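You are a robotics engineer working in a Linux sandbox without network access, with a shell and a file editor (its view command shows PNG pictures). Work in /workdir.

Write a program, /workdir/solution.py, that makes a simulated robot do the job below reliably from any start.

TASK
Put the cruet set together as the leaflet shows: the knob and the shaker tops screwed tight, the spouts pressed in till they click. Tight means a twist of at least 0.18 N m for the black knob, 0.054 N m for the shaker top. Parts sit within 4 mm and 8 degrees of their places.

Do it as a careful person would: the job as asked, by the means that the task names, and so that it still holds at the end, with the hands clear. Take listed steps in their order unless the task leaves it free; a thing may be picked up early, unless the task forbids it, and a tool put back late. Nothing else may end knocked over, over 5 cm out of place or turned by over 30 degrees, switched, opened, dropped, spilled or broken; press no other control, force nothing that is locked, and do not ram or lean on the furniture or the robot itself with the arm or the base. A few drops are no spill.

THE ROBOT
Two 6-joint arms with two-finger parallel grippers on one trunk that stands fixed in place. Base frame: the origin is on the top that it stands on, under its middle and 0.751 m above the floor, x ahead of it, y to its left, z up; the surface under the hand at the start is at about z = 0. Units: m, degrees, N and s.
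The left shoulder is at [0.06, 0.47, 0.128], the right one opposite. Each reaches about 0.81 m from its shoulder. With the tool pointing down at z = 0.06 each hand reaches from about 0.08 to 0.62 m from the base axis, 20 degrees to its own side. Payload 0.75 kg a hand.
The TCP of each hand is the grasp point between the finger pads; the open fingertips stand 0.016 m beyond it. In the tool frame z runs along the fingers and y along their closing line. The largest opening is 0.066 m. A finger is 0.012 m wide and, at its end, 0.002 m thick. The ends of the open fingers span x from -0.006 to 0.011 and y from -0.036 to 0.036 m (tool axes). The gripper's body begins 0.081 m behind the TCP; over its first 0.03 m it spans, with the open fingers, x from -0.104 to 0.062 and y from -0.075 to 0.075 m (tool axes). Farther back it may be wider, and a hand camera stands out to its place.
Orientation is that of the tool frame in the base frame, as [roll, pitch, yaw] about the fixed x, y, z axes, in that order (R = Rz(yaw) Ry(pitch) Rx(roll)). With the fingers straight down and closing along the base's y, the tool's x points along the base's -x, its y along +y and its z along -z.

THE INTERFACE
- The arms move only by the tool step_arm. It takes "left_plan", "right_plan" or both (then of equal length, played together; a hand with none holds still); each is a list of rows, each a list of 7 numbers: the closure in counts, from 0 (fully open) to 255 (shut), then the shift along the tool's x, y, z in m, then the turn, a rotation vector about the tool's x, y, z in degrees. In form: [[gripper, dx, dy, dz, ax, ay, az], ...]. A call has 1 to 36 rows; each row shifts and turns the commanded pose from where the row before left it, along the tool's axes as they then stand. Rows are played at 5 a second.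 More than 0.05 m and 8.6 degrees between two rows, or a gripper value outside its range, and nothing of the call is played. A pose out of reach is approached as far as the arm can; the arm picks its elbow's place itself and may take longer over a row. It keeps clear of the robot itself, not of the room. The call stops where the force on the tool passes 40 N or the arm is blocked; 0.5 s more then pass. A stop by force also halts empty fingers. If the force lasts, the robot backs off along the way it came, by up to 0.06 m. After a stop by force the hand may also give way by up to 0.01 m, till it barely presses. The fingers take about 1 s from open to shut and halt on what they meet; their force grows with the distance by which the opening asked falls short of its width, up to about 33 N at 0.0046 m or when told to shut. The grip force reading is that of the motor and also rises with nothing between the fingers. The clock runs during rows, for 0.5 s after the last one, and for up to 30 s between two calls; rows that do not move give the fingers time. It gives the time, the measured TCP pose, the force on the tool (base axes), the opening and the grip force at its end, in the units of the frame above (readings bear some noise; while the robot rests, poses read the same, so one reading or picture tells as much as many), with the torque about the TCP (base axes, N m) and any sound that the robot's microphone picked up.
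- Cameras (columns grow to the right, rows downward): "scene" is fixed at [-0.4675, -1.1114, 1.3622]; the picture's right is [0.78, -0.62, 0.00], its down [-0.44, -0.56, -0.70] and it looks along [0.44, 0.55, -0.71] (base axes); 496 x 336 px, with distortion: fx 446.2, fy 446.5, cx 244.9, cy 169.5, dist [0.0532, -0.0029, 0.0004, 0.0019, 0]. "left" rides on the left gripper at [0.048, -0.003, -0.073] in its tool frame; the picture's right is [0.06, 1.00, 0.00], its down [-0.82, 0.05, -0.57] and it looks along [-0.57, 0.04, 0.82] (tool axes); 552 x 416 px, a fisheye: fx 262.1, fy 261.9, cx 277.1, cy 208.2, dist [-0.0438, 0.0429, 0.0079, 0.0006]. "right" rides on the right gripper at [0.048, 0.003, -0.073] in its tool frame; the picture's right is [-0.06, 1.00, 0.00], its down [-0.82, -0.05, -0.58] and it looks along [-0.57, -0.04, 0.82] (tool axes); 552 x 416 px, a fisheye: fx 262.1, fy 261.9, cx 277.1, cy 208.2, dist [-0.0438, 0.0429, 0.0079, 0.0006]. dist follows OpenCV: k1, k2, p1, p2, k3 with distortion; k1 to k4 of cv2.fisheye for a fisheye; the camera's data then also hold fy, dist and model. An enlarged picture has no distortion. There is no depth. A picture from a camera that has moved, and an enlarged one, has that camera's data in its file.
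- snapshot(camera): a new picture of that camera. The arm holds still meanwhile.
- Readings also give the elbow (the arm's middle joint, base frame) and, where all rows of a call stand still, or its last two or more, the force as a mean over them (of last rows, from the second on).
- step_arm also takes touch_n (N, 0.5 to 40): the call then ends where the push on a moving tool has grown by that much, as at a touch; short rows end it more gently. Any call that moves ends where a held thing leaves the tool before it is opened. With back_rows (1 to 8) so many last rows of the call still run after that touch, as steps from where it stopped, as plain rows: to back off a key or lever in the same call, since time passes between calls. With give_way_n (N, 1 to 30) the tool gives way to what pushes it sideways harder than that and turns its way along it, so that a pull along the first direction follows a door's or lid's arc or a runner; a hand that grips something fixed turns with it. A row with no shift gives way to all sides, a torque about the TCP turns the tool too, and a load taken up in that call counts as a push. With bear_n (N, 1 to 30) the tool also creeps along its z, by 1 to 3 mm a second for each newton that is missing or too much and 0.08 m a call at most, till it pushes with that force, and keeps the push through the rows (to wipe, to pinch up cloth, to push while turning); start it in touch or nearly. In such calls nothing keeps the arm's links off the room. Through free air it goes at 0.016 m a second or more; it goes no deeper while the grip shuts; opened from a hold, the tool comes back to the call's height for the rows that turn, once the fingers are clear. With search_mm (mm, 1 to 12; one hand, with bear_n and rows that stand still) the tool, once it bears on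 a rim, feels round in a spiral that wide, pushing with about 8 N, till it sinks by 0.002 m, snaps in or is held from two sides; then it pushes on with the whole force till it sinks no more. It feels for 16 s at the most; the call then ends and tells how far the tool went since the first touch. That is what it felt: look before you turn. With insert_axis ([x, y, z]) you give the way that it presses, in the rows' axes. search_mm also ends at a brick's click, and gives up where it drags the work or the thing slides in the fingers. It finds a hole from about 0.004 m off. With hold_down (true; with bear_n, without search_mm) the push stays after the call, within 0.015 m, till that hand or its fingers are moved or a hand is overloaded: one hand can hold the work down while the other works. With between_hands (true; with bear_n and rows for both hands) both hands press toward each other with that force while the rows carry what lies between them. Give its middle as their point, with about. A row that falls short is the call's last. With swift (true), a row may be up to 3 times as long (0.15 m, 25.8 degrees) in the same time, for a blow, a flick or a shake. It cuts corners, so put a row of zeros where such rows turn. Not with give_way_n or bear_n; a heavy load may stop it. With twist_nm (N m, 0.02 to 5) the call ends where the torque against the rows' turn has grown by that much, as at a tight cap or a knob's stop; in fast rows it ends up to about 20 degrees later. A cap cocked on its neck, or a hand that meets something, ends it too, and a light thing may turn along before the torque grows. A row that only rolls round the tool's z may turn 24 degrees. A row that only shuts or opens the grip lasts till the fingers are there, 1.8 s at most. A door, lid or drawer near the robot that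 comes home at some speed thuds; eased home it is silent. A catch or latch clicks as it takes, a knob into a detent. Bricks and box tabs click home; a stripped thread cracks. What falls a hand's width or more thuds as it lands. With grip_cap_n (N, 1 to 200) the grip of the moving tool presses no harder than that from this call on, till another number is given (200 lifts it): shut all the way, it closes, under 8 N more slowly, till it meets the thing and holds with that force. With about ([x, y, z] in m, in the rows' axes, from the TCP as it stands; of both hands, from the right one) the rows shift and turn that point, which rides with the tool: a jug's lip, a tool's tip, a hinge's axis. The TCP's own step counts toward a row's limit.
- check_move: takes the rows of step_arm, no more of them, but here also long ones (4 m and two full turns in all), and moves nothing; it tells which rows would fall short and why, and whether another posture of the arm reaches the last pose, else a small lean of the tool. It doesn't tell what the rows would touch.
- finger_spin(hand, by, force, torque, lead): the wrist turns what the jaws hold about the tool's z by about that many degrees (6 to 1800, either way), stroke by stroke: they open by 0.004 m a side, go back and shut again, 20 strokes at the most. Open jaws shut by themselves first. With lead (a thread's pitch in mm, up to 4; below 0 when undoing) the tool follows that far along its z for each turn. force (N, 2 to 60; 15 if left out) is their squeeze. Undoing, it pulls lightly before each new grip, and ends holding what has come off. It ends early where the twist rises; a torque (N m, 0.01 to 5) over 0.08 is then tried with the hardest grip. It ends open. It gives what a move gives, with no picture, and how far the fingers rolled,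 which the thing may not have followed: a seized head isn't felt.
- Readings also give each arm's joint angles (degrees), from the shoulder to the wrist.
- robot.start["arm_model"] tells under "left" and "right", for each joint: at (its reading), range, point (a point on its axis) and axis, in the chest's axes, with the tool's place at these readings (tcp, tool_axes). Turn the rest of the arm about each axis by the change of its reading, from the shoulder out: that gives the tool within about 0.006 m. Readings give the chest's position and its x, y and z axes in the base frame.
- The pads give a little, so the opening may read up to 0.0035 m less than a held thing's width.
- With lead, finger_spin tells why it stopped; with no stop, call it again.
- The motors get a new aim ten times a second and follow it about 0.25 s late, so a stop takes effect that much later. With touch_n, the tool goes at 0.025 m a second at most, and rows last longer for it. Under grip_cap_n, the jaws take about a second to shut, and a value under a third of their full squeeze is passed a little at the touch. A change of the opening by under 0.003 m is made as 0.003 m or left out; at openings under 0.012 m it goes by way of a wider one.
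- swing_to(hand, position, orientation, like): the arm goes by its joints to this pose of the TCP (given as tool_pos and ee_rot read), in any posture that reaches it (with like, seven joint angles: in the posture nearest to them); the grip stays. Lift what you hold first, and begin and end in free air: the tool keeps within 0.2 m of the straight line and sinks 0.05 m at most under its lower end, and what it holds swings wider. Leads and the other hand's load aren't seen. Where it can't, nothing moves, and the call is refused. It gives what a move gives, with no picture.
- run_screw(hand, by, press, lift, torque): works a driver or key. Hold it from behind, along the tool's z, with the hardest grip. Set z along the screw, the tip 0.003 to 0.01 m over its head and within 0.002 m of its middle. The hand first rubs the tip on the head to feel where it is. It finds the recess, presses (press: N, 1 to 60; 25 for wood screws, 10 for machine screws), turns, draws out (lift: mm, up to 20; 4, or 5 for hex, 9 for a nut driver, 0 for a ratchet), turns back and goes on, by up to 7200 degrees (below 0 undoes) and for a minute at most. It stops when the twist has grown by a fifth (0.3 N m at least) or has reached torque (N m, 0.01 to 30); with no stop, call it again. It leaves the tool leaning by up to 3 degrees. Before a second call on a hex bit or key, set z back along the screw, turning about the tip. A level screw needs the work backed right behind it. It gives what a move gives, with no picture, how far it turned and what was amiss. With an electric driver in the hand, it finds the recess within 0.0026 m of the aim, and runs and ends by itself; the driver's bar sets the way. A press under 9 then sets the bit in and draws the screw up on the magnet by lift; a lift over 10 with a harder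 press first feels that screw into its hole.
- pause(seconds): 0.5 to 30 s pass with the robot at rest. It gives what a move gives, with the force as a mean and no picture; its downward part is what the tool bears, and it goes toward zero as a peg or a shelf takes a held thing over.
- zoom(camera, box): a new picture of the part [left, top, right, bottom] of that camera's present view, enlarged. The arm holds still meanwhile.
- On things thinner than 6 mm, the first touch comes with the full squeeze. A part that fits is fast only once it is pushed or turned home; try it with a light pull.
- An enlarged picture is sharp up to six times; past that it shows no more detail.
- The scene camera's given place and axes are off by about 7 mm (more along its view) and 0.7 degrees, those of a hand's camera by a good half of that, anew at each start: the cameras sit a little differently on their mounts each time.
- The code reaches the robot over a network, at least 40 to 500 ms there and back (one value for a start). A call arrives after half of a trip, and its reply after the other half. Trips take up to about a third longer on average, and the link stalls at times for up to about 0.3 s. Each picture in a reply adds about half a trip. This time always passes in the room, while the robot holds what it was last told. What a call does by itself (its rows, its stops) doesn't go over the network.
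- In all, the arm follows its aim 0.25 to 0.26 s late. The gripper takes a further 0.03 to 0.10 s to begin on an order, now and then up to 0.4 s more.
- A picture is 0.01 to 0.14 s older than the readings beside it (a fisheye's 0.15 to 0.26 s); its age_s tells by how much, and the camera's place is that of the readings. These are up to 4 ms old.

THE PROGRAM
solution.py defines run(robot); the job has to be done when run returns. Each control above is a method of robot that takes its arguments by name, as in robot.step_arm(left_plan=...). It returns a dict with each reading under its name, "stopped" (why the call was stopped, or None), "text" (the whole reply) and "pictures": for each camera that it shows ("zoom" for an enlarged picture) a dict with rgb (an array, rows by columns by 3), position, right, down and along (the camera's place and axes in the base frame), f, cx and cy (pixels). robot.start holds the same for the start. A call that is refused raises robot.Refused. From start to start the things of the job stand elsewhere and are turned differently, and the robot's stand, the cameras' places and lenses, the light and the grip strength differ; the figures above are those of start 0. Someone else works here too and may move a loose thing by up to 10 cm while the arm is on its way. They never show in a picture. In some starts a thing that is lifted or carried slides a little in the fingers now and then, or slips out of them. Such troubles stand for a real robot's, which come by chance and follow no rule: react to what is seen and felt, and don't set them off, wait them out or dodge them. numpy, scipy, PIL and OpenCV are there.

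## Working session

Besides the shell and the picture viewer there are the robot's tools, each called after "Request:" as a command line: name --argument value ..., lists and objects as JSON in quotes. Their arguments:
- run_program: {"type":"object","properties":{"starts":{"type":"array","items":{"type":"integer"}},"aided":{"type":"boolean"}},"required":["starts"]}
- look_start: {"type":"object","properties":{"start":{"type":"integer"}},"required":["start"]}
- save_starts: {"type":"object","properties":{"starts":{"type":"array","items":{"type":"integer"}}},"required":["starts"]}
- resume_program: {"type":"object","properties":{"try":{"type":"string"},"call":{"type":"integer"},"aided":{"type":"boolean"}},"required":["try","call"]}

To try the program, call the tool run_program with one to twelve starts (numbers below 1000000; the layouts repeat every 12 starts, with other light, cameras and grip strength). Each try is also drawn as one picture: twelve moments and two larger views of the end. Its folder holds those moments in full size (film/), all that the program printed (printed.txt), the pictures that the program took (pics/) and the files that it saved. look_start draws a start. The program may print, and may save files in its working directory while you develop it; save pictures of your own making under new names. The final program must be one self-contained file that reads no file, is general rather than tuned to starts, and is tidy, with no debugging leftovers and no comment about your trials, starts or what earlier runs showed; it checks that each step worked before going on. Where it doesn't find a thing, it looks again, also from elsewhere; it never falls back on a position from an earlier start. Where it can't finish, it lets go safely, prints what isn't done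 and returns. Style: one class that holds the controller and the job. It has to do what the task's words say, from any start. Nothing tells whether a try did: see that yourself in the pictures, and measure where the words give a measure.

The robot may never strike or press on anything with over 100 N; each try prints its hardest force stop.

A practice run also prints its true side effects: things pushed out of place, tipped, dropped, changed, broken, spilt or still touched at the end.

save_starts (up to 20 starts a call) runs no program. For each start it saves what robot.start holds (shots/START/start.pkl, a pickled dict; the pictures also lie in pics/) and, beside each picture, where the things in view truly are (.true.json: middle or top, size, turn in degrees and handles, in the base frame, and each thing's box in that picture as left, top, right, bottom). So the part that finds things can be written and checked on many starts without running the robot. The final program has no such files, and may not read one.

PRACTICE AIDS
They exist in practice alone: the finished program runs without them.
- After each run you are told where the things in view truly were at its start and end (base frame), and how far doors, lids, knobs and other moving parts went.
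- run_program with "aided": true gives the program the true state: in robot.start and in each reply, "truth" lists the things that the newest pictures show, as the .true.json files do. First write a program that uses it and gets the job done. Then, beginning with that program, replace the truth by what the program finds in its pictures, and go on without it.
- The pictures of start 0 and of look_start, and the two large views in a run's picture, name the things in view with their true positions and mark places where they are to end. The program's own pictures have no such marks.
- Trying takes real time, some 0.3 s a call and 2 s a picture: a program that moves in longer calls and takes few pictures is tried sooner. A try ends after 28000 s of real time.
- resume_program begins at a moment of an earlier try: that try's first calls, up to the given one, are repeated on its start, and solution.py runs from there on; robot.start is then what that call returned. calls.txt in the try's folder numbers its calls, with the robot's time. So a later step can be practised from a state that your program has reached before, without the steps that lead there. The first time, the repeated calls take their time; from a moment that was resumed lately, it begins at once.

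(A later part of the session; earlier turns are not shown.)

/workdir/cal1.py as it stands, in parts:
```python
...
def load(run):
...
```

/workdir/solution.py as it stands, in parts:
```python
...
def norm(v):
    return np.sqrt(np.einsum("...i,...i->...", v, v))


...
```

Request:
run_program --starts '[124,125,126,127,128,129,130,131,132,133,134,135]'

```text
start 124: the program ran to its end; ended at 2604 s after 1241 calls; force stops 0; side effects: none; picture: runs/065_start124/film.png
truly, at the start (base frame, m): cruet stand middle [0.286, 0.013, 0.091], turned 90.0 degrees; holed rack middle [0.376, 0.29, 0.036], turned -90.0 degrees; wooden stem middle [0.274, 0.39, 0.058], turned -90.0 degrees; white collar middle [0.269, 0.325, 0.015], turned -90.0 degrees; oil bottle middle [0.416, -0.091, 0.022], turned -179.0 degrees; vinegar bottle middle [0.39, -0.459, 0.022], turned -2.0 degrees; salt caster middle [0.315, -0.171, 0.044], turned -46.0 degrees; pepper caster middle [0.309, -0.27, 0.044], turned -90.0 degrees; sugar caster middle [0.278, -0.352, 0.044], turned 51.0 degrees; mustard pot middle [0.337, -0.325, 0.033], turned -178.0 degrees; blue liner middle [0.25, 0.207, 0.037], turned 76.0 degrees; mustard lid middle [0.171, 0.145, 0.009], turned 139.0 degrees; mustard dipper middle [0.219, -0.34, 0.05], turned -90.0 degrees; black knob middle [0.269, 0.26, 0.027], turned -90.0 degrees; pouring spout middle [0.181, -0.246, 0.022], turned 82.0 degrees; pouring spout middle [0.116, -0.288, 0.012], turned -179.0 degrees
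truly, at the end (base frame, m): cruet stand middle [0.266, 0.014, 0.091], turned -94.0 degrees; holed rack middle [0.266, 0.015, 0.04], turned -94.0 degrees; wooden stem middle [0.278, 0.013, 0.113], turned 90.0 degrees; white collar middle [0.277, 0.013, 0.166], turned -20.0 degrees; oil bottle middle [0.305, 0.081, 0.068], turned -12.0 degrees; vinegar bottle middle [0.295, -0.058, 0.068], turned 77.0 degrees; salt caster middle [0.232, 0.096, 0.048], turned -79.0 degrees; pepper caster middle [0.228, 0.045, 0.048], turned -115.0 degrees; sugar caster middle [0.225, -0.008, 0.048], turned 12.0 degrees; mustard pot middle [0.222, -0.059, 0.037], turned -50.0 degrees; blue liner middle [0.222, -0.06, 0.046], turned -15.0 degrees; mustard lid middle [0.223, -0.058, 0.074], turned -179.0 degrees; mustard dipper middle [0.223, -0.057, 0.078], turned -32.0 degrees; black knob middle [0.278, 0.014, 0.188], turned -71.0 degrees; pouring spout middle [0.305, 0.081, 0.134], turned -152.0 degrees; pouring spout middle [0.295, -0.058, 0.134], turned -6.0 degrees
The knob is tight at 0.32 N m.
The top 1 is tight at 0.21 N m.
Setback: the top 2 cannot be seen over its place
The top 2 is tight at 0.10 N m.
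The top 3 is tight at 0.17 N m.

start 125: the program ran to its end; ended at 2531 s after 1150 calls; force stops 0; side effects: none; picture: runs/065_start125/film.png
truly, at the start (base frame, m): cruet stand middle [0.227, -0.022, 0.091], turned -169.0 degrees; holed rack middle [0.376, 0.29, 0.036], turned -90.0 degrees; wooden stem middle [0.274, 0.39, 0.058], turned -90.0 degrees; white collar middle [0.237, 0.431, 0.012], turned 90.0 degrees; oil bottle middle [0.445, -0.17, 0.064], turned 165.0 degrees; vinegar bottle middle [0.533, -0.402, 0.022], turned -117.0 degrees; salt caster middle [0.292, -0.195, 0.044], turned -110.0 degrees; pepper caster middle [0.309, -0.27, 0.044], turned -90.0 degrees; sugar caster middle [0.141, -0.275, 0.034], turned -10.0 degrees; mustard pot middle [0.369, -0.335, 0.033], turned -15.0 degrees; blue liner middle [0.211, 0.112, 0.014], turned 1.0 degrees; mustard lid middle [0.192, 0.199, 0.018], turned 73.0 degrees; mustard dipper middle [0.219, -0.34, 0.05], turned -90.0 degrees; black knob middle [0.269, 0.26, 0.027], turned -90.0 degrees; pouring spout middle [0.264, -0.359, 0.022], turned -16.0 degrees; pouring spout middle [0.161, -0.345, 0.011], turned 147.0 degrees
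truly, at the end (base frame, m): cruet stand middle [0.249, 0.011, 0.091], turned -94.0 degrees; holed rack middle [0.249, 0.012, 0.04], turned -94.0 degrees; wooden stem middle [0.261, 0.009, 0.113], turned 152.0 degrees; white collar middle [0.261, 0.01, 0.166], turned -36.0 degrees; oil bottle middle [0.286, 0.078, 0.068], turned -148.0 degrees; vinegar bottle middle [0.28, -0.06, 0.068], turned 41.0 degrees; salt caster middle [0.217, 0.093, 0.048], turned -164.0 degrees; pepper caster middle [0.212, 0.041, 0.048], turned -128.0 degrees; sugar caster middle [0.208, -0.013, 0.048], turned 91.0 degrees; mustard pot middle [0.205, -0.065, 0.037], turned -49.0 degrees; blue liner middle [0.206, -0.066, 0.046], turned 134.0 degrees; mustard lid middle [0.206, -0.065, 0.074], turned 54.0 degrees; mustard dipper middle [0.207, -0.065, 0.078], turned -118.0 degrees; black knob middle [0.261, 0.01, 0.188], turned -178.0 degrees; pouring spout middle [0.286, 0.078, 0.134], turned -28.0 degrees; pouring spout middle [0.28, -0.06, 0.134], turned 40.0 degrees
The knob is tight at 0.51 N m.
Setback: the right arm was stopped: None
The top 1 is tight at 0.10 N m.
The top 2 is tight at 0.15 N m.
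The top 3 is tight at 0.10 N m.
Setback: the lid does not go into its place

start 126: the program ran to its end; ended at 2418 s after 1162 calls; force stops 0; side effects: none; picture: runs/065_start126/film.png
truly, at the start (base frame, m): cruet stand middle [0.309, 0.0, 0.091], turned -90.0 degrees; holed rack middle [0.376, 0.29, 0.036], turned -90.0 degrees; wooden stem middle [0.274, 0.39, 0.058], turned -90.0 degrees; white collar middle [0.258, 0.282, 0.015], turned -91.0 degrees; oil bottle middle [0.434, -0.208, 0.064], turned 3.0 degrees; vinegar bottle middle [0.437, -0.372, 0.064], turned -140.0 degrees; salt caster middle [0.287, -0.2, 0.044], turned -105.0 degrees; pepper caster middle [0.345, -0.254, 0.044], turned 169.0 degrees; sugar caster middle [0.303, -0.339, 0.044], turned -94.0 degrees; mustard pot middle [0.399, -0.271, 0.033], turned -94.0 degrees; blue liner middle [0.274, 0.19, 0.037], turned -90.0 degrees; mustard lid middle [0.185, 0.204, 0.018], turned -39.0 degrees; mustard dipper middle [0.214, -0.327, 0.05], turned -94.0 degrees; black knob middle [0.173, 0.121, 0.017], turned -8.0 degrees; pouring spout middle [0.136, -0.262, 0.012], turned 11.0 degrees; pouring spout middle [0.249, -0.324, 0.022], turned 76.0 degrees
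truly, at the end (base frame, m): cruet stand middle [0.237, -0.018, 0.091], turned -97.0 degrees; holed rack middle [0.237, -0.017, 0.04], turned -97.0 degrees; wooden stem middle [0.248, -0.019, 0.113], turned -71.0 degrees; white collar middle [0.248, -0.019, 0.166], turned 162.0 degrees; oil bottle middle [0.281, 0.049, 0.068], turned -34.0 degrees; vinegar bottle middle [0.263, -0.091, 0.068], turned -94.0 degrees; salt caster middle [0.209, 0.065, 0.048], turned 170.0 degrees; pepper caster middle [0.201, 0.013, 0.048], turned -38.0 degrees; sugar caster middle [0.196, -0.04, 0.048], turned 75.0 degrees; mustard pot middle [0.187, -0.091, 0.037], turned -172.0 degrees; blue liner middle [0.187, -0.091, 0.046], turned -143.0 degrees; mustard lid middle [0.186, -0.091, 0.074], turned -65.0 degrees; mustard dipper middle [0.185, -0.092, 0.078], turned -48.0 degrees; black knob middle [0.249, -0.019, 0.188], turned -62.0 degrees; pouring spout middle [0.263, -0.091, 0.134], turned -31.0 degrees; shaker top middle [0.201, 0.013, 0.081], turned -160.0 degrees
Setback: the left arm was stopped: stopped in row 7 (left hand): the held thing left the tool; the commanded pose is now the measured one
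The knob is tight at 0.33 N m.
Setback: the right arm was stopped: stopped in row 5 (right hand): the held thing left the tool; the commanded pose is now the measured one
The top 1 is tight at 0.18 N m.
The top 2 is tight at 0.18 N m.
The top 3 is tight at 0.11 N m.

start 127: the program ran to its end; ended at 2856 s after 1144 calls; force stops 0; side effects: none; picture: runs/065_start127/film.png
truly, at the start (base frame, m): cruet stand middle [0.352, -0.019, 0.091], turned -177.0 degrees; holed rack middle [0.376, 0.29, 0.036], turned -90.0 degrees; wooden stem middle [0.274, 0.39, 0.058], turned -90.0 degrees; white collar middle [0.28, 0.316, 0.015], turned -1.0 degrees; oil bottle middle [0.43, -0.182, 0.064], turned -113.0 degrees; vinegar bottle middle [0.343, -0.459, 0.022], turned -4.0 degrees; salt caster middle [0.422, -0.32, 0.044], turned 110.0 degrees; pepper caster middle [0.303, -0.258, 0.044], turned -88.0 degrees; sugar caster middle [0.271, -0.325, 0.044], turned -63.0 degrees; mustard pot middle [0.425, -0.256, 0.033], turned -171.0 degrees; blue liner middle [0.274, 0.19, 0.037], turned -90.0 degrees; mustard lid middle [0.18, 0.187, 0.018], turned -71.0 degrees; mustard dipper middle [0.219, -0.34, 0.05], turned -90.0 degrees; black knob middle [0.269, 0.26, 0.027], turned -90.0 degrees; pouring spout middle [0.219, -0.2, 0.038], turned -90.0 degrees; pouring spout middle [0.161, -0.247, 0.016], turned -90.0 degrees
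truly, at the end (base frame, m): cruet stand middle [0.245, 0.008, 0.091], turned -96.0 degrees; holed rack middle [0.245, 0.008, 0.04], turned -97.0 degrees; wooden stem middle [0.257, 0.006, 0.113], turned 151.0 degrees; white collar middle [0.257, 0.006, 0.166], turned 35.0 degrees; oil bottle middle [0.288, 0.074, 0.068], turned -94.0 degrees; vinegar bottle middle [0.272, -0.065, 0.068], turned 94.0 degrees; salt caster middle [0.218, 0.089, 0.048], turned 93.0 degrees; pepper caster middle [0.209, 0.039, 0.048], turned 56.0 degrees; sugar caster middle [0.203, -0.014, 0.048], turned 70.0 degrees; mustard pot middle [0.199, -0.067, 0.037], turned -75.0 degrees; blue liner middle [0.198, -0.067, 0.047], turned -173.0 degrees; mustard lid middle [0.198, -0.065, 0.074], turned -124.0 degrees; mustard dipper middle [0.199, -0.065, 0.079], turned -35.0 degrees; black knob middle [0.257, 0.006, 0.188], turned -78.0 degrees; pouring spout middle [0.272, -0.065, 0.134], turned -89.0 degrees; pouring spout middle [0.288, 0.074, 0.134], turned -161.0 degrees
The knob is tight at 0.43 N m.
The top 1 is tight at 0.15 N m.
The top 2 is tight at 0.22 N m.
The top 3 is tight at 0.12 N m.

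start 128: the program ran to its end; ended at 2756 s after 1250 calls; force stops 0; side effects: none; picture: runs/065_start128/film.png
truly, at the start (base frame, m): cruet stand middle [0.325, -0.028, 0.091], turned 3.0 degrees; holed rack middle [0.376, 0.29, 0.036], turned -90.0 degrees; wooden stem middle [0.274, 0.39, 0.058], turned -90.0 degrees; white collar middle [0.269, 0.325, 0.015], turned -90.0 degrees; oil bottle middle [0.437, -0.18, 0.064], turned -179.0 degrees; vinegar bottle middle [0.427, -0.347, 0.064], turned 121.0 degrees; salt caster middle [0.336, -0.126, 0.03], turned 169.0 degrees; pepper caster middle [0.323, -0.259, 0.044], turned -37.0 degrees; sugar caster middle [0.315, -0.316, 0.044], turned -92.0 degrees; mustard pot middle [0.399, -0.27, 0.033], turned -90.0 degrees; blue liner middle [0.234, 0.169, 0.037], turned 18.0 degrees; mustard lid middle [0.187, 0.157, 0.018], turned 178.0 degrees; mustard dipper middle [0.219, -0.34, 0.05], turned -90.0 degrees; black knob middle [0.269, 0.26, 0.027], turned -90.0 degrees; pouring spout middle [0.257, -0.267, 0.022], turned 108.0 degrees; pouring spout middle [0.182, -0.286, 0.022], turned -110.0 degrees
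truly, at the end (base frame, m): cruet stand middle [0.25, 0.026, 0.091], turned -92.0 degrees; holed rack middle [0.25, 0.027, 0.04], turned -92.0 degrees; wooden stem middle [0.262, 0.025, 0.113], turned -84.0 degrees; white collar middle [0.262, 0.026, 0.166], turned 138.0 degrees; oil bottle middle [0.286, 0.096, 0.068], turned 80.0 degrees; vinegar bottle middle [0.282, -0.043, 0.068], turned 158.0 degrees; salt caster middle [0.214, 0.108, 0.048], turned 166.0 degrees; pepper caster middle [0.212, 0.056, 0.048], turned 110.0 degrees; sugar caster middle [0.21, 0.002, 0.048], turned -125.0 degrees; mustard pot middle [0.208, -0.049, 0.037], turned -104.0 degrees; blue liner middle [0.208, -0.049, 0.046], turned 22.0 degrees; mustard lid middle [0.208, -0.047, 0.074], turned 141.0 degrees; mustard dipper middle [0.208, -0.048, 0.078], turned -115.0 degrees; black knob middle [0.262, 0.026, 0.188], turned -168.0 degrees; pouring spout middle [0.286, 0.096, 0.134], turned -24.0 degrees; pouring spout middle [0.282, -0.043, 0.134], turned -46.0 degrees
The knob is tight at 0.34 N m.
The top 1 is tight at 0.16 N m.
The top 2 is tight at 0.15 N m.
The top 3 is tight at 0.19 N m.

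start 129: the program ran to its end; ended at 2524 s after 1129 calls; force stops 0; side effects: none; picture: runs/065_start129/film.png
truly, at the start (base frame, m): cruet stand middle [0.335, 0.006, 0.091], turned 167.0 degrees; holed rack middle [0.376, 0.29, 0.036], turned -90.0 degrees; wooden stem middle [0.274, 0.39, 0.058], turned -90.0 degrees; white collar middle [0.269, 0.325, 0.015], turned -90.0 degrees; oil bottle middle [0.396, -0.234, 0.064], turned -36.0 degrees; vinegar bottle middle [0.425, -0.309, 0.064], turned 22.0 degrees; salt caster middle [0.298, -0.438, 0.018], turned -1.0 degrees; pepper caster middle [0.399, -0.384, 0.044], turned 30.0 degrees; sugar caster middle [0.304, -0.303, 0.044], turned 95.0 degrees; mustard pot middle [0.464, -0.143, 0.027], turned 25.0 degrees; blue liner middle [0.233, 0.183, 0.037], turned 18.0 degrees; mustard lid middle [0.17, 0.205, 0.013], turned 52.0 degrees; mustard dipper middle [0.219, -0.34, 0.05], turned -90.0 degrees; black knob middle [0.269, 0.26, 0.027], turned -90.0 degrees; pouring spout middle [0.265, -0.212, 0.022], turned 29.0 degrees; pouring spout middle [0.171, -0.339, 0.013], turned -139.0 degrees
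truly, at the end (base frame, m): cruet stand middle [0.25, -0.015, 0.091], turned -93.0 degrees; holed rack middle [0.25, -0.015, 0.04], turned -93.0 degrees; wooden stem middle [0.262, -0.015, 0.113], turned -72.0 degrees; white collar middle [0.262, -0.015, 0.166], turned -62.0 degrees; oil bottle middle [0.287, 0.053, 0.068], turned -7.0 degrees; vinegar bottle middle [0.281, -0.088, 0.068], turned 118.0 degrees; salt caster middle [0.215, 0.066, 0.048], turned -57.0 degrees; pepper caster middle [0.214, 0.012, 0.048], turned -2.0 degrees; sugar caster middle [0.21, -0.038, 0.048], turned -4.0 degrees; mustard pot middle [0.208, -0.09, 0.037], turned 45.0 degrees; blue liner middle [0.207, -0.09, 0.046], turned -21.0 degrees; mustard lid middle [0.207, -0.09, 0.074], turned 126.0 degrees; mustard dipper middle [0.207, -0.09, 0.078], turned -40.0 degrees; black knob middle [0.262, -0.015, 0.188], turned 172.0 degrees; pouring spout middle [0.281, -0.088, 0.134], turned 155.0 degrees; pouring spout middle [0.287, 0.053, 0.134], turned -173.0 degrees
The knob is tight at 0.43 N m.
The top 1 is tight at 0.14 N m.
The top 2 is tight at 0.09 N m.
The top 3 is tight at 0.10 N m.

start 130: the program ran to its end; ended at 2639 s after 1114 calls; force stops 0; side effects: none; picture: runs/065_start130/film.png
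truly, at the start (base frame, m): cruet stand middle [0.253, -0.004, 0.091], turned 155.0 degrees; holed rack middle [0.376, 0.29, 0.036], turned -90.0 degrees; wooden stem middle [0.274, 0.39, 0.058], turned -90.0 degrees; white collar middle [0.269, 0.325, 0.015], turned -90.0 degrees; oil bottle middle [0.38, -0.264, 0.064], turned 164.0 degrees; vinegar bottle middle [0.354, -0.171, 0.064], turned 94.0 degrees; salt caster middle [0.499, -0.172, 0.018], turned -92.0 degrees; pepper caster middle [0.321, -0.283, 0.044], turned -175.0 degrees; sugar caster middle [0.309, -0.345, 0.044], turned -90.0 degrees; mustard pot middle [0.495, -0.289, 0.018], turned 84.0 degrees; blue liner middle [0.274, 0.19, 0.037], turned -90.0 degrees; mustard lid middle [0.209, 0.19, 0.018], turned -90.0 degrees; mustard dipper middle [0.219, -0.34, 0.05], turned -90.0 degrees; black knob middle [0.269, 0.26, 0.027], turned -90.0 degrees; pouring spout middle [0.261, -0.289, 0.022], turned 164.0 degrees; pouring spout middle [0.122, -0.289, 0.012], turned -54.0 degrees
truly, at the end (base frame, m): cruet stand middle [0.259, 0.011, 0.091], turned -93.0 degrees; holed rack middle [0.259, 0.012, 0.04], turned -93.0 degrees; wooden stem middle [0.272, 0.011, 0.113], turned 157.0 degrees; white collar middle [0.272, 0.011, 0.166], turned -55.0 degrees; oil bottle middle [0.298, 0.081, 0.068], turned -166.0 degrees; vinegar bottle middle [0.29, -0.059, 0.068], turned 107.0 degrees; pepper caster middle [0.222, 0.041, 0.048], turned 0.0 degrees; sugar caster middle [0.219, -0.013, 0.048], turned -122.0 degrees; mustard pot middle [0.215, -0.063, 0.037], turned 40.0 degrees; blue liner middle [0.216, -0.063, 0.046], turned 134.0 degrees; mustard lid middle [0.217, -0.064, 0.074], turned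 -83.0 degrees; mustard dipper middle [0.216, -0.064, 0.078], turned -39.0 degrees; black knob middle [0.271, 0.011, 0.188], turned -71.0 degrees; pouring spout middle [0.29, -0.059, 0.134], turned -26.0 degrees; pouring spout middle [0.298, 0.081, 0.134], turned 35.0 degrees; shaker top middle [0.227, 0.092, 0.081], turned -124.0 degrees
The knob is tight at 0.35 N m.
Setback: the right arm was stopped: stopped in row 7 (right hand): the held thing left the tool; the commanded pose is now the measured one
The top 1 is tight at 0.19 N m.
The top 2 is tight at 0.18 N m.
The top 3 is tight at 0.09 N m.

start 131: the program ran to its end; ended at 2349 s after 1131 calls; force stops 0; side effects: none; picture: runs/065_start131/film.png
truly, at the start (base frame, m): cruet stand middle [0.225, 0.011, 0.091], turned 20.0 degrees; holed rack middle [0.376, 0.29, 0.036], turned -90.0 degrees; wooden stem middle [0.274, 0.39, 0.058], turned -90.0 degrees; white collar middle [0.269, 0.325, 0.015], turned -90.0 degrees; oil bottle middle [0.399, -0.195, 0.064], turned -90.0 degrees; vinegar bottle middle [0.38, -0.363, 0.064], turned 177.0 degrees; salt caster middle [0.316, -0.159, 0.044], turned -160.0 degrees; pepper caster middle [0.335, -0.227, 0.044], turned -75.0 degrees; sugar caster middle [0.283, -0.326, 0.044], turned -7.0 degrees; mustard pot middle [0.398, -0.248, 0.033], turned 90.0 degrees; blue liner middle [0.413, 0.107, 0.014], turned 179.0 degrees; mustard lid middle [0.169, 0.165, 0.012], turned 59.0 degrees; mustard dipper middle [0.219, -0.34, 0.05], turned -90.0 degrees; black knob middle [0.258, 0.235, 0.027], turned 74.0 degrees; pouring spout middle [0.148, -0.219, 0.012], turned 122.0 degrees; pouring spout middle [0.157, -0.323, 0.012],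 turned -147.0 degrees
truly, at the end (base frame, m): cruet stand middle [0.251, 0.017, 0.091], turned -94.0 degrees; holed rack middle [0.25, 0.016, 0.04], turned -94.0 degrees; wooden stem middle [0.263, 0.015, 0.113], turned 156.0 degrees; white collar middle [0.263, 0.015, 0.166], turned 166.0 degrees; oil bottle middle [0.289, 0.085, 0.068], turned -49.0 degrees; vinegar bottle middle [0.279, -0.056, 0.068], turned -150.0 degrees; salt caster middle [0.217, 0.098, 0.048], turned -176.0 degrees; pepper caster middle [0.214, 0.046, 0.048], turned 55.0 degrees; sugar caster middle [0.21, -0.006, 0.048], turned -53.0 degrees; mustard pot middle [0.208, -0.058, 0.037], turned -153.0 degrees; blue liner middle [0.208, -0.058, 0.046], turned -159.0 degrees; mustard lid middle [0.208, -0.058, 0.074], turned 106.0 degrees; mustard dipper middle [0.207, -0.058, 0.078], turned -28.0 degrees; black knob middle [0.263, 0.016, 0.188], turned 96.0 degrees; pouring spout middle [0.289, 0.085, 0.134], turned 153.0 degrees; pouring spout middle [0.279, -0.056, 0.134], turned -119.0 degrees
The knob is tight at 0.34 N m.
The top 1 is tight at 0.16 N m.
The top 2 is tight at 0.19 N m.
Setback: the top 3 cannot be seen over its place
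The top 3 is tight at 0.13 N m.

start 132: the program ran to its end; ended at 2496 s after 1229 calls; force stops 0; side effects: none; picture: runs/065_start132/film.png
truly, at the start (base frame, m): cruet stand middle [0.282, 0.007, 0.091], turned -92.0 degrees; holed rack middle [0.376, 0.29, 0.036], turned -90.0 degrees; wooden stem middle [0.274, 0.39, 0.058], turned -90.0 degrees; white collar middle [0.269, 0.325, 0.015], turned -90.0 degrees; oil bottle middle [0.419, -0.165, 0.064], turned 56.0 degrees; vinegar bottle middle [0.437, -0.453, 0.022], turned -177.0 degrees; salt caster middle [0.339, -0.18, 0.044], turned -75.0 degrees; pepper caster middle [0.324, -0.256, 0.044], turned 153.0 degrees; sugar caster middle [0.12, -0.344, 0.018], turned -87.0 degrees; mustard pot middle [0.49, -0.246, 0.018], turned -88.0 degrees; blue liner middle [0.257, 0.211, 0.037], turned 113.0 degrees; mustard lid middle [0.205, 0.168, 0.018], turned -93.0 degrees; mustard dipper middle [0.219, -0.34, 0.05], turned -90.0 degrees; black knob middle [0.269, 0.26, 0.027], turned -90.0 degrees; pouring spout middle [0.285, -0.339, 0.022], turned -114.0 degrees; pouring spout middle [0.251, -0.241, 0.022], turned 102.0 degrees
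truly, at the end (base frame, m): cruet stand middle [0.26, 0.009, 0.091], turned -91.0 degrees; holed rack middle [0.259, 0.008, 0.04], turned -91.0 degrees; wooden stem middle [0.272, 0.008, 0.113], turned 153.0 degrees; white collar middle [0.272, 0.008, 0.166], turned -174.0 degrees; oil bottle middle [0.296, 0.079, 0.068], turned -10.0 degrees; vinegar bottle middle [0.293, -0.062, 0.068], turned -172.0 degrees; salt caster middle [0.223, 0.087, 0.048], turned -80.0 degrees; pepper caster middle [0.22, 0.036, 0.048], turned 133.0 degrees; sugar caster middle [0.22, -0.018, 0.048], turned 86.0 degrees; mustard pot middle [0.219, -0.068, 0.037], turned -80.0 degrees; blue liner middle [0.218, -0.067, 0.046], turned 129.0 degrees; mustard lid middle [0.219, -0.068, 0.074], turned -115.0 degrees; mustard dipper middle [0.218, -0.069, 0.078], turned -39.0 degrees; black knob middle [0.272, 0.009, 0.188], turned 177.0 degrees; pouring spout middle [0.293, -0.062, 0.134], turned -150.0 degrees; pouring spout middle [0.296, 0.079, 0.134], turned -47.0 degrees
Setback: the rack does not go into its place
The knob is tight at 0.40 N m.
The top 1 is tight at 0.13 N m.
The top 2 is tight at 0.11 N m.
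The top 3 is tight at 0.19 N m.

start 133: the program ran to its end; ended at 2465 s after 1200 calls; force stops 0; side effects: none; picture: runs/065_start133/film.png
truly, at the start (base frame, m): cruet stand middle [0.335, -0.004, 0.091], turned -163.0 degrees; holed rack middle [0.376, 0.29, 0.036], turned -90.0 degrees; wooden stem middle [0.274, 0.39, 0.058], turned -90.0 degrees; white collar middle [0.269, 0.325, 0.015], turned -90.0 degrees; oil bottle middle [0.353, -0.172, 0.064], turned -134.0 degrees; vinegar bottle middle [0.418, -0.348, 0.064], turned 60.0 degrees; salt caster middle [0.271, -0.201, 0.044], turned 145.0 degrees; pepper caster middle [0.309, -0.27, 0.044], turned -90.0 degrees; sugar caster middle [0.299, -0.336, 0.044], turned -114.0 degrees; mustard pot middle [0.365, -0.278, 0.033], turned -49.0 degrees; blue liner middle [0.256, 0.185, 0.037], turned -23.0 degrees; mustard lid middle [0.171, 0.198, 0.013], turned -78.0 degrees; mustard dipper middle [0.219, -0.34, 0.05], turned -90.0 degrees; black knob middle [0.269, 0.26, 0.027], turned -90.0 degrees; pouring spout middle [0.177, -0.253, 0.022], turned -141.0 degrees; pouring spout middle [0.132, -0.282, 0.012], turned 179.0 degrees
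truly, at the end (base frame, m): cruet stand middle [0.253, 0.016, 0.091], turned -97.0 degrees; holed rack middle [0.253, 0.015, 0.04], turned -96.0 degrees; wooden stem middle [0.265, 0.014, 0.113], turned -83.0 degrees; white collar middle [0.265, 0.014, 0.166], turned -59.0 degrees; oil bottle middle [0.295, 0.082, 0.068], turned -105.0 degrees; vinegar bottle middle [0.28, -0.058, 0.068], turned 96.0 degrees; salt caster middle [0.226, 0.097, 0.048], turned 111.0 degrees; pepper caster middle [0.218, 0.047, 0.048], turned 54.0 degrees; sugar caster middle [0.212, -0.005, 0.048], turned -23.0 degrees; mustard pot middle [0.206, -0.058, 0.037], turned -69.0 degrees; blue liner middle [0.206, -0.059, 0.046], turned -6.0 degrees; mustard lid middle [0.207, -0.059, 0.074], turned 172.0 degrees; mustard dipper middle [0.206, -0.061, 0.078], turned -35.0 degrees; black knob middle [0.265, 0.014, 0.188], turned 179.0 degrees; pouring spout middle [0.295, 0.082, 0.134], turned -33.0 degrees; pouring spout middle [0.28, -0.058, 0.134], turned -56.0 degrees
The knob is tight at 0.43 N m.
Setback: the right arm was stopped: stopped in row 8 (right hand): the held thing left the tool; the commanded pose is now the measured one
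The top 1 is tight at 0.08 N m.
The top 2 is tight at 0.16 N m.
The top 3 is tight at 0.09 N m.

start 134: the program ran to its end; ended at 2290 s after 1122 calls; force stops 0; side effects: none; picture: runs/065_start134/film.png
truly, at the start (base frame, m): cruet stand middle [0.31, -0.005, 0.091], turned -91.0 degrees; holed rack middle [0.376, 0.29, 0.036], turned -90.0 degrees; wooden stem middle [0.274, 0.39, 0.058], turned -90.0 degrees; white collar middle [0.269, 0.325, 0.015], turned -90.0 degrees; oil bottle middle [0.429, -0.174, 0.064], turned -40.0 degrees; vinegar bottle middle [0.374, -0.46, 0.022], turned 4.0 degrees; salt caster middle [0.442, -0.348, 0.044], turned 52.0 degrees; pepper caster middle [0.309, -0.27, 0.044], turned -90.0 degrees; sugar caster middle [0.309, -0.345, 0.044], turned -90.0 degrees; mustard pot middle [0.343, -0.174, 0.033], turned 115.0 degrees; blue liner middle [0.245, 0.178, 0.037], turned 74.0 degrees; mustard lid middle [0.169, 0.148, 0.009], turned 55.0 degrees; mustard dipper middle [0.219, -0.34, 0.05], turned -90.0 degrees; black knob middle [0.269, 0.26, 0.027], turned -90.0 degrees; pouring spout middle [0.257, -0.276, 0.022], turned 69.0 degrees; pouring spout middle [0.146, -0.35, 0.012], turned 167.0 degrees
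truly, at the end (base frame, m): cruet stand middle [0.259, 0.02, 0.091], turned -98.0 degrees; holed rack middle [0.259, 0.02, 0.04], turned -98.0 degrees; wooden stem middle [0.271, 0.019, 0.113], turned -86.0 degrees; white collar middle [0.271, 0.018, 0.166], turned -62.0 degrees; oil bottle middle [0.302, 0.084, 0.068], turned -87.0 degrees; vinegar bottle middle [0.284, -0.053, 0.068], turned 60.0 degrees; salt caster middle [0.231, 0.104, 0.048], turned -126.0 degrees; pepper caster middle [0.224, 0.052, 0.048], turned -114.0 degrees; sugar caster middle [0.216, 0.0, 0.048], turned -135.0 degrees; mustard pot middle [0.21, -0.053, 0.037], turned 61.0 degrees; blue liner middle [0.211, -0.053, 0.046], turned 115.0 degrees; mustard lid middle [0.21, -0.052, 0.074], turned -80.0 degrees; mustard dipper middle [0.211, -0.053, 0.078], turned -118.0 degrees; black knob middle [0.271, 0.019, 0.188], turned -80.0 degrees; pouring spout middle [0.302, 0.084, 0.134], turned -129.0 degrees; pouring spout middle [0.284, -0.053, 0.134], turned 115.0 degrees
The knob is tight at 0.34 N m.
The top 1 is tight at 0.18 N m.
The top 2 is tight at 0.14 N m.
The top 3 is tight at 0.10 N m.

start 135: the program ran to its end; ended at 2583 s after 1168 calls; force stops 0; side effects: none; picture: runs/065_start135/film.png
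truly, at the start (base frame, m): cruet stand middle [0.277, -0.002, 0.091], turned -177.0 degrees; holed rack middle [0.376, 0.29, 0.036], turned -90.0 degrees; wooden stem middle [0.274, 0.39, 0.058], turned -90.0 degrees; white collar middle [0.261, 0.338, 0.015], turned 42.0 degrees; oil bottle middle [0.344, -0.281, 0.064], turned -106.0 degrees; vinegar bottle middle [0.399, -0.345, 0.064], turned -90.0 degrees; salt caster middle [0.33, -0.18, 0.044], turned -137.0 degrees; pepper caster middle [0.432, -0.258, 0.044], turned 62.0 degrees; sugar caster middle [0.131, -0.326, 0.018], turned -92.0 degrees; mustard pot middle [0.337, -0.36, 0.033], turned -9.0 degrees; blue liner middle [0.272, 0.204, 0.037], turned -39.0 degrees; mustard lid middle [0.21, 0.163, 0.018], turned 120.0 degrees; mustard dipper middle [0.219, -0.34, 0.05], turned -90.0 degrees; black knob middle [0.269, 0.26, 0.027], turned -90.0 degrees; pouring spout middle [0.169, -0.245, 0.013], turned -130.0 degrees; pouring spout middle [0.252, -0.21, 0.022], turned 87.0 degrees
truly, at the end (base frame, m): cruet stand middle [0.258, 0.013, 0.091], turned -93.0 degrees; holed rack middle [0.258, 0.014, 0.04], turned -93.0 degrees; wooden stem middle [0.27, 0.012, 0.113], turned -74.0 degrees; white collar middle [0.27, 0.013, 0.166], turned 71.0 degrees; oil bottle middle [0.295, 0.081, 0.068], turned -69.0 degrees; vinegar bottle middle [0.288, -0.058, 0.068], turned -57.0 degrees; salt caster middle [0.224, 0.095, 0.048], turned -164.0 degrees; pepper caster middle [0.22, 0.043, 0.048], turned -157.0 degrees; sugar caster middle [0.217, -0.009, 0.048], turned 124.0 degrees; mustard pot middle [0.217, -0.061, 0.037], turned 135.0 degrees; blue liner middle [0.216, -0.061, 0.046], turned -81.0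 degrees; mustard lid middle [0.217, -0.062, 0.074], turned 101.0 degrees; mustard dipper middle [0.218, -0.061, 0.078], turned -28.0 degrees; black knob middle [0.27, 0.012, 0.188], turned -84.0 degrees; pouring spout middle [0.288, -0.058, 0.134], turned -169.0 degrees; pouring spout middle [0.295, 0.081, 0.134], turned -82.0 degrees
The knob is tight at 0.42 N m.
Setback: the top 1 cannot be seen over its place
The top 1 is tight at 0.20 N m.
The top 2 is tight at 0.09 N m.
The top 3 is tight at 0.08 N m.
```

```bash
cd /workdir && cat ends.py; python3 ends.py 065
```

```text
# ends.py RUN -> v/t.jpg : for each start, the last wide hand-camera picture that shows the set
import sys,glob,cv2,json,numpy as np
ims=[]
for d in sorted(glob.glob('/workdir/runs/%s_start*'%sys.argv[1])):
    im=cv2.imread(d+'/film/'+sorted(__import__('os').listdir(d+'/film'))[-1])[115:305,195:385]
    im=cv2.resize((255*(im/255.)**.65).astype(np.uint8),(380,380),interpolation=cv2.INTER_CUBIC); cv2.putText(im,d.split('start')[-1],(4,18),0,.6,(0,255,255),2); ims.append(im)
ims+=[0*ims[0]]*(-len(ims)%4)
cv2.imwrite('/workdir/v/t.jpg',np.vstack([np.hstack(ims[i:i+4]) for i in range(0,len(ims),4)]))
```

View /workdir/v/t.jpg

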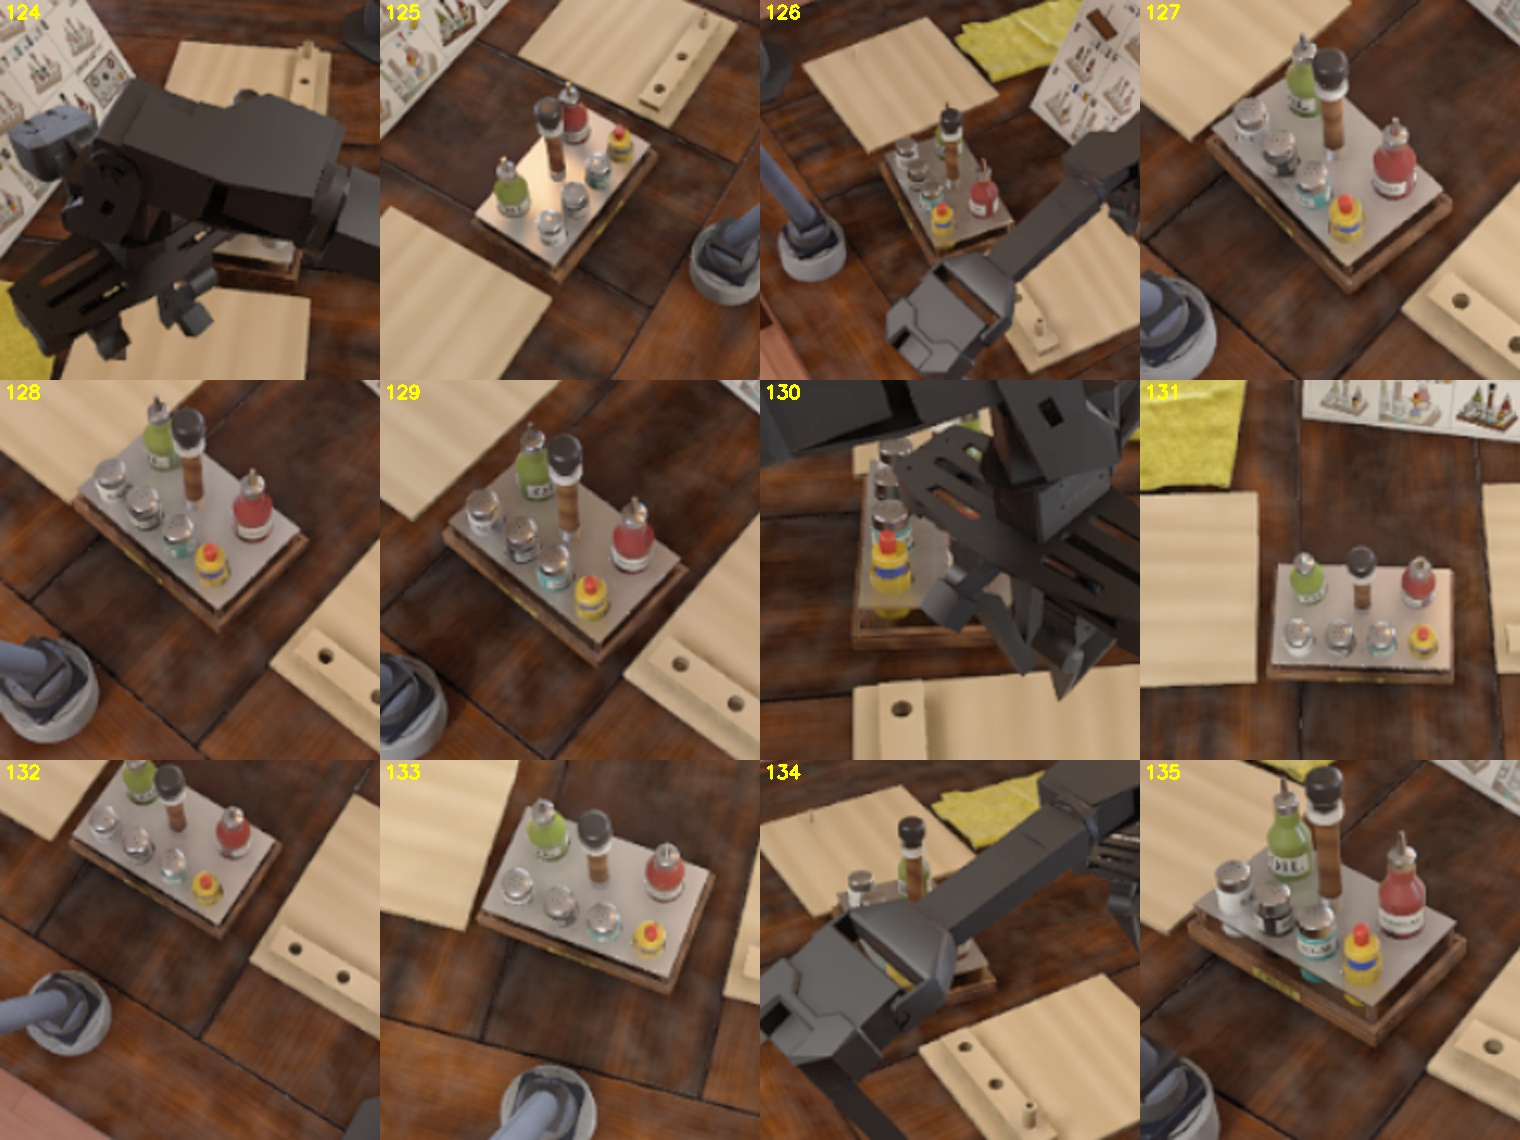

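```bash
cd /workdir && cat > ends2.py <<'EOF'
import glob,json,cv2,os,numpy as np
T={124:[(.232,.096,.075),(.228,.045,.075),(.225,-.008,.075),(.305,.081,.125)],130:[(.227,.092,.075),(.222,.041,.075),(.219,-.013,.075),(.298,.081,.125)],
   134:[(.231,.104,.075),(.224,.052,.075),(.216,0,.075),(.302,.084,.125)],126:[(.209,.065,.075),(.201,.013,.075),(.196,-.04,.075),(.281,.049,.125)]}
rows=[]
for s,P in T.items():
    fs=sorted(glob.glob(f'runs/065_start{s}/pics/*.json'),key=lambda p:-int(os.path.basename(p).split('_')[0])); row=[]
    C=[(f,json.load(open(f))) for f in fs if 'true' not in f]
    for p in P:
        k=0
        for f,c in C:
            if c.get('model')=='fisheye' or 'scene' in f: continue
            d=np.array(p)-c['position']; z=d@c['along']; u,v=d@c['right']/z*c['f']+c['cx'],d@c['down']/z*c['f']+c['cy']
            if z>0.12 and 110<u<442 and 110<v<442 and -d[2]/np.linalg.norm(d)<.72:
                im=cv2.imread(f[:-4]+'png'); r=int(min(.05/z*c['f'],270))
                im=cv2.getRectSubPix(im,(2*r,2*r),(float(np.clip(u,r,552-r)),float(np.clip(v,r,552-r))))
                im=cv2.resize((255*(im/255.)**.7).astype(np.uint8),(200,200),interpolation=cv2.INTER_AREA); cv2.putText(im,f'{s} #{os.path.basename(f).split("_")[0]}',(3,14),0,.45,(0,255,255),1); row.append(im); k+=1
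                if k==2: break
    rows.append(np.hstack(row))
cv2.imwrite('v/t.jpg',np.vstack(rows))
EOF
python3 ends2.py; cmp solution.py final_v3.py && cmp solution.py runs/065_start135/solution.py && echo same; for s in 126 130 133; do echo == $s; grep -nE "left the tool|thud" runs/065_start$s/calls.txt | cut -c1-220; done; grep -lE "thud|crack" runs/065_*/calls.txt; head -c 600 runs/065_start126/calls.txt
```

```text
same
== 126
== 130
== 133
1 1.8 s step_arm
2 3.6 s step_arm
3 4.7 s swing_to
4 7.3 s step_arm
5 8.3 s swing_to
6 11.1 s step_arm
7 11.2 s snapshot
8 13.6 s step_arm
9 13.7 s snapshot
10 17.4 s step_arm
11 17.7 s snapshot
12 21.0 s step_arm
13 21.1 s snapshot
14 25.6 s step_arm
15 25.8 s snapshot
16 29.9 s step_arm
17 29.9 s snapshot
18 32.7 s step_arm
19 32.8 s snapshot
20 35.6 s step_arm
21 35.7 s snapshot
22 38.2 s step_arm
23 38.3 s snapshot
24 41.2 s step_arm
25 44.6 s step_arm
26 44.7 s snapshot
27 48.0 s step_arm
28 48.1 s snapshot
29 53.9 s step_arm
30 54.0 s snapshot
31 58.9 s step_arm
32 59.0 s snapshot
33 61.
```

View /workdir/v/t.jpg

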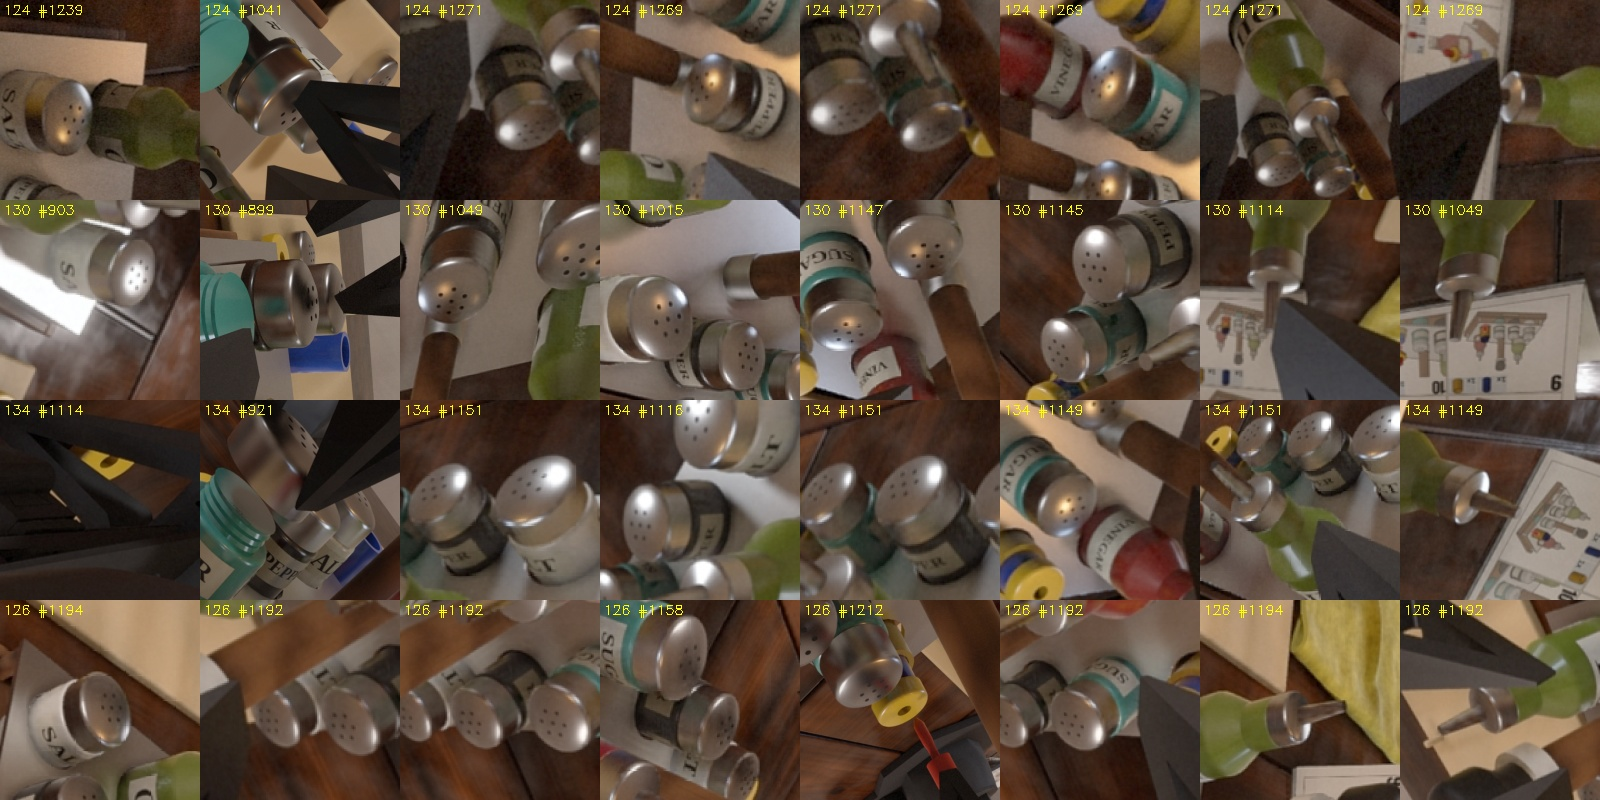

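```bash
cd /workdir && grep -c "cannot be seen" runs/0{59,60,61,64,65}_*/printed.txt | grep -v ":0"; grep -h "cannot be seen" runs/0{57,59,60,61}_*/printed.txt; for s in 124 131 135; do echo == $s; n=$(grep -n pause runs/065_start$s/calls.txt | head -1 | cut -d: -f1); sed -n "$((n-14)),$((n+1))p" runs/065_start$s/calls.txt | tr '\n' ';'; echo; ls runs/065_start$s/pics | grep png | sort -n | awk -F_ -v n=$n '$1>n+10 && $1<n+50' | tr '\n' ' '; echo; done; cat pm.py
```

```text
runs/059_start109/printed.txt:2
runs/059_start111/printed.txt:3
runs/060_start105/printed.txt:1
runs/060_start95/printed.txt:1
runs/061_start117/printed.txt:2
runs/061_start119/printed.txt:1
runs/065_start124/printed.txt:1
runs/065_start131/printed.txt:1
runs/065_start135/printed.txt:1
Setback: the pot cannot be seen over its place
Setback: the top 2 cannot be seen over its place
Setback: the lid cannot be seen over its place
Setback: the lid cannot be seen over its place
Setback: the top 1 cannot be seen over its place
Setback: the top 1 cannot be seen over its place
Setback: the top 2 cannot be seen over its place
Setback: the top 1 cannot be seen over its place
Setback: the oil cannot be seen over its place
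Setback: the lid cannot be seen over its place
Setback: the lid cannot be seen over its place
Setback: the pot cannot be seen over its place
== 124
846 1801.4 s step_arm;847 1803.0 s step_arm;848 1803.0 s zoom;849 1808.3 s step_arm;850 1808.3 s zoom;851 1809.8 s step_arm;852 1809.8 s zoom;853 1818.6 s step_arm;854 1821.4 s step_arm;855 1821.5 s zoom;856 1824.8 s step_arm;857 1824.9 s zoom;858 1832.6 s step_arm;859 1832.7 s zoom;860 1834.4 s pause;861 1837.4 s step_arm;
871_left.png 873_left.png 875_left.png 877_left.png 879_left.png 881_left.png 883_left.png 886_zoom.png 888_zoom.png 890_zoom.png 892_zoom.png 894_zoom.png 896_zoom.png 898_zoom.png 901_zoom.png 907_zoom.png 909_zoom.png 
== 131
850 1768.8 s zoom;851 1773.2 s step_arm;852 1781.5 s step_arm;853 1782.9 s step_arm;854 1783.0 s zoom;855 1784.5 s step_arm;856 1784.6 s zoom;857 1788.8 s step_arm;858 1788.9 s zoom;859 1797.5 s step_arm;860 1799.8 s step_arm;861 1799.9 s zoom;862 1803.1 s step_arm;863 1803.2 s zoom;864 1805.0 s pause;865 1807.2 s step_arm;
882_zoom.png 893_zoom.png 895_zoom.png 897_zoom.png 899_zoom.png 901_zoom.png 904_zoom.png 910_zoom.png 
== 135
638 1439.6 s step_arm;639 1441.1 s step_arm;640 1442.8 s step_arm;641 1443.0 s zoom;642 1448.9 s step_arm;643 1449.1 s zoom;644 1450.7 s step_arm;645 1450.8 s zoom;646 1456.1 s step_arm;647 1456.3 s zoom;648 1459.9 s step_arm;649 1460.1 s zoom;650 1468.9 s step_arm;651 1469.1 s zoom;652 1471.0 s pause;653 1473.3 s step_arm;
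663_zoom.png 665_zoom.png 666_zoom.png 669_zoom.png 670_zoom.png 679_zoom.png 681_zoom.png 683_zoom.png 685_zoom.png 687_zoom.png 691_zoom.png 696_zoom.png 698_zoom.png 700_zoom.png 
# pm.py RUNDIR lo-hi[,lo-hi] [regex] [size] [cols] -> v/t.jpg : montage of the pictures a try took
import sys,glob,cv2,numpy as np,re
d=sys.argv[1]; rs=[(list(map(int,r.split('-')))*2)[:2] for r in sys.argv[2].split(',')]
rx=sys.argv[3] if len(sys.argv)>3 else 'zoom'; s=int(sys.argv[4]) if len(sys.argv)>4 else 200; n=int(sys.argv[5]) if len(sys.argv)>5 else 7
fs=sorted(glob.glob(f'/workdir/runs/{d}/pics/*.png'),key=lambda f:int(f.split('/')[-1].split('_')[0])); ims=[]
for f in fs:
    b=f.split('/')[-1]; k=int(b.split('_')[0])
    if any(lo<=k<=hi for lo,hi in rs) and re.search(rx,b):
        im=cv2.resize(cv2.imread(f),(s,s),interpolation=cv2.INTER_AREA); im=(255*(im/255.)**.7).astype(np.uint8)
        cv2.putText(im,b[:-4],(2,12),0,.45,(0,255,255),1); ims.append(im)
n=min(n,len(ims)); ims+=[0*ims[0]]*(-len(ims)%n)
cv2.imwrite('/workdir/v/t.jpg',np.vstack([np.hstack(ims[i:i+n]) for i in range(0,len(ims),n)]))
```

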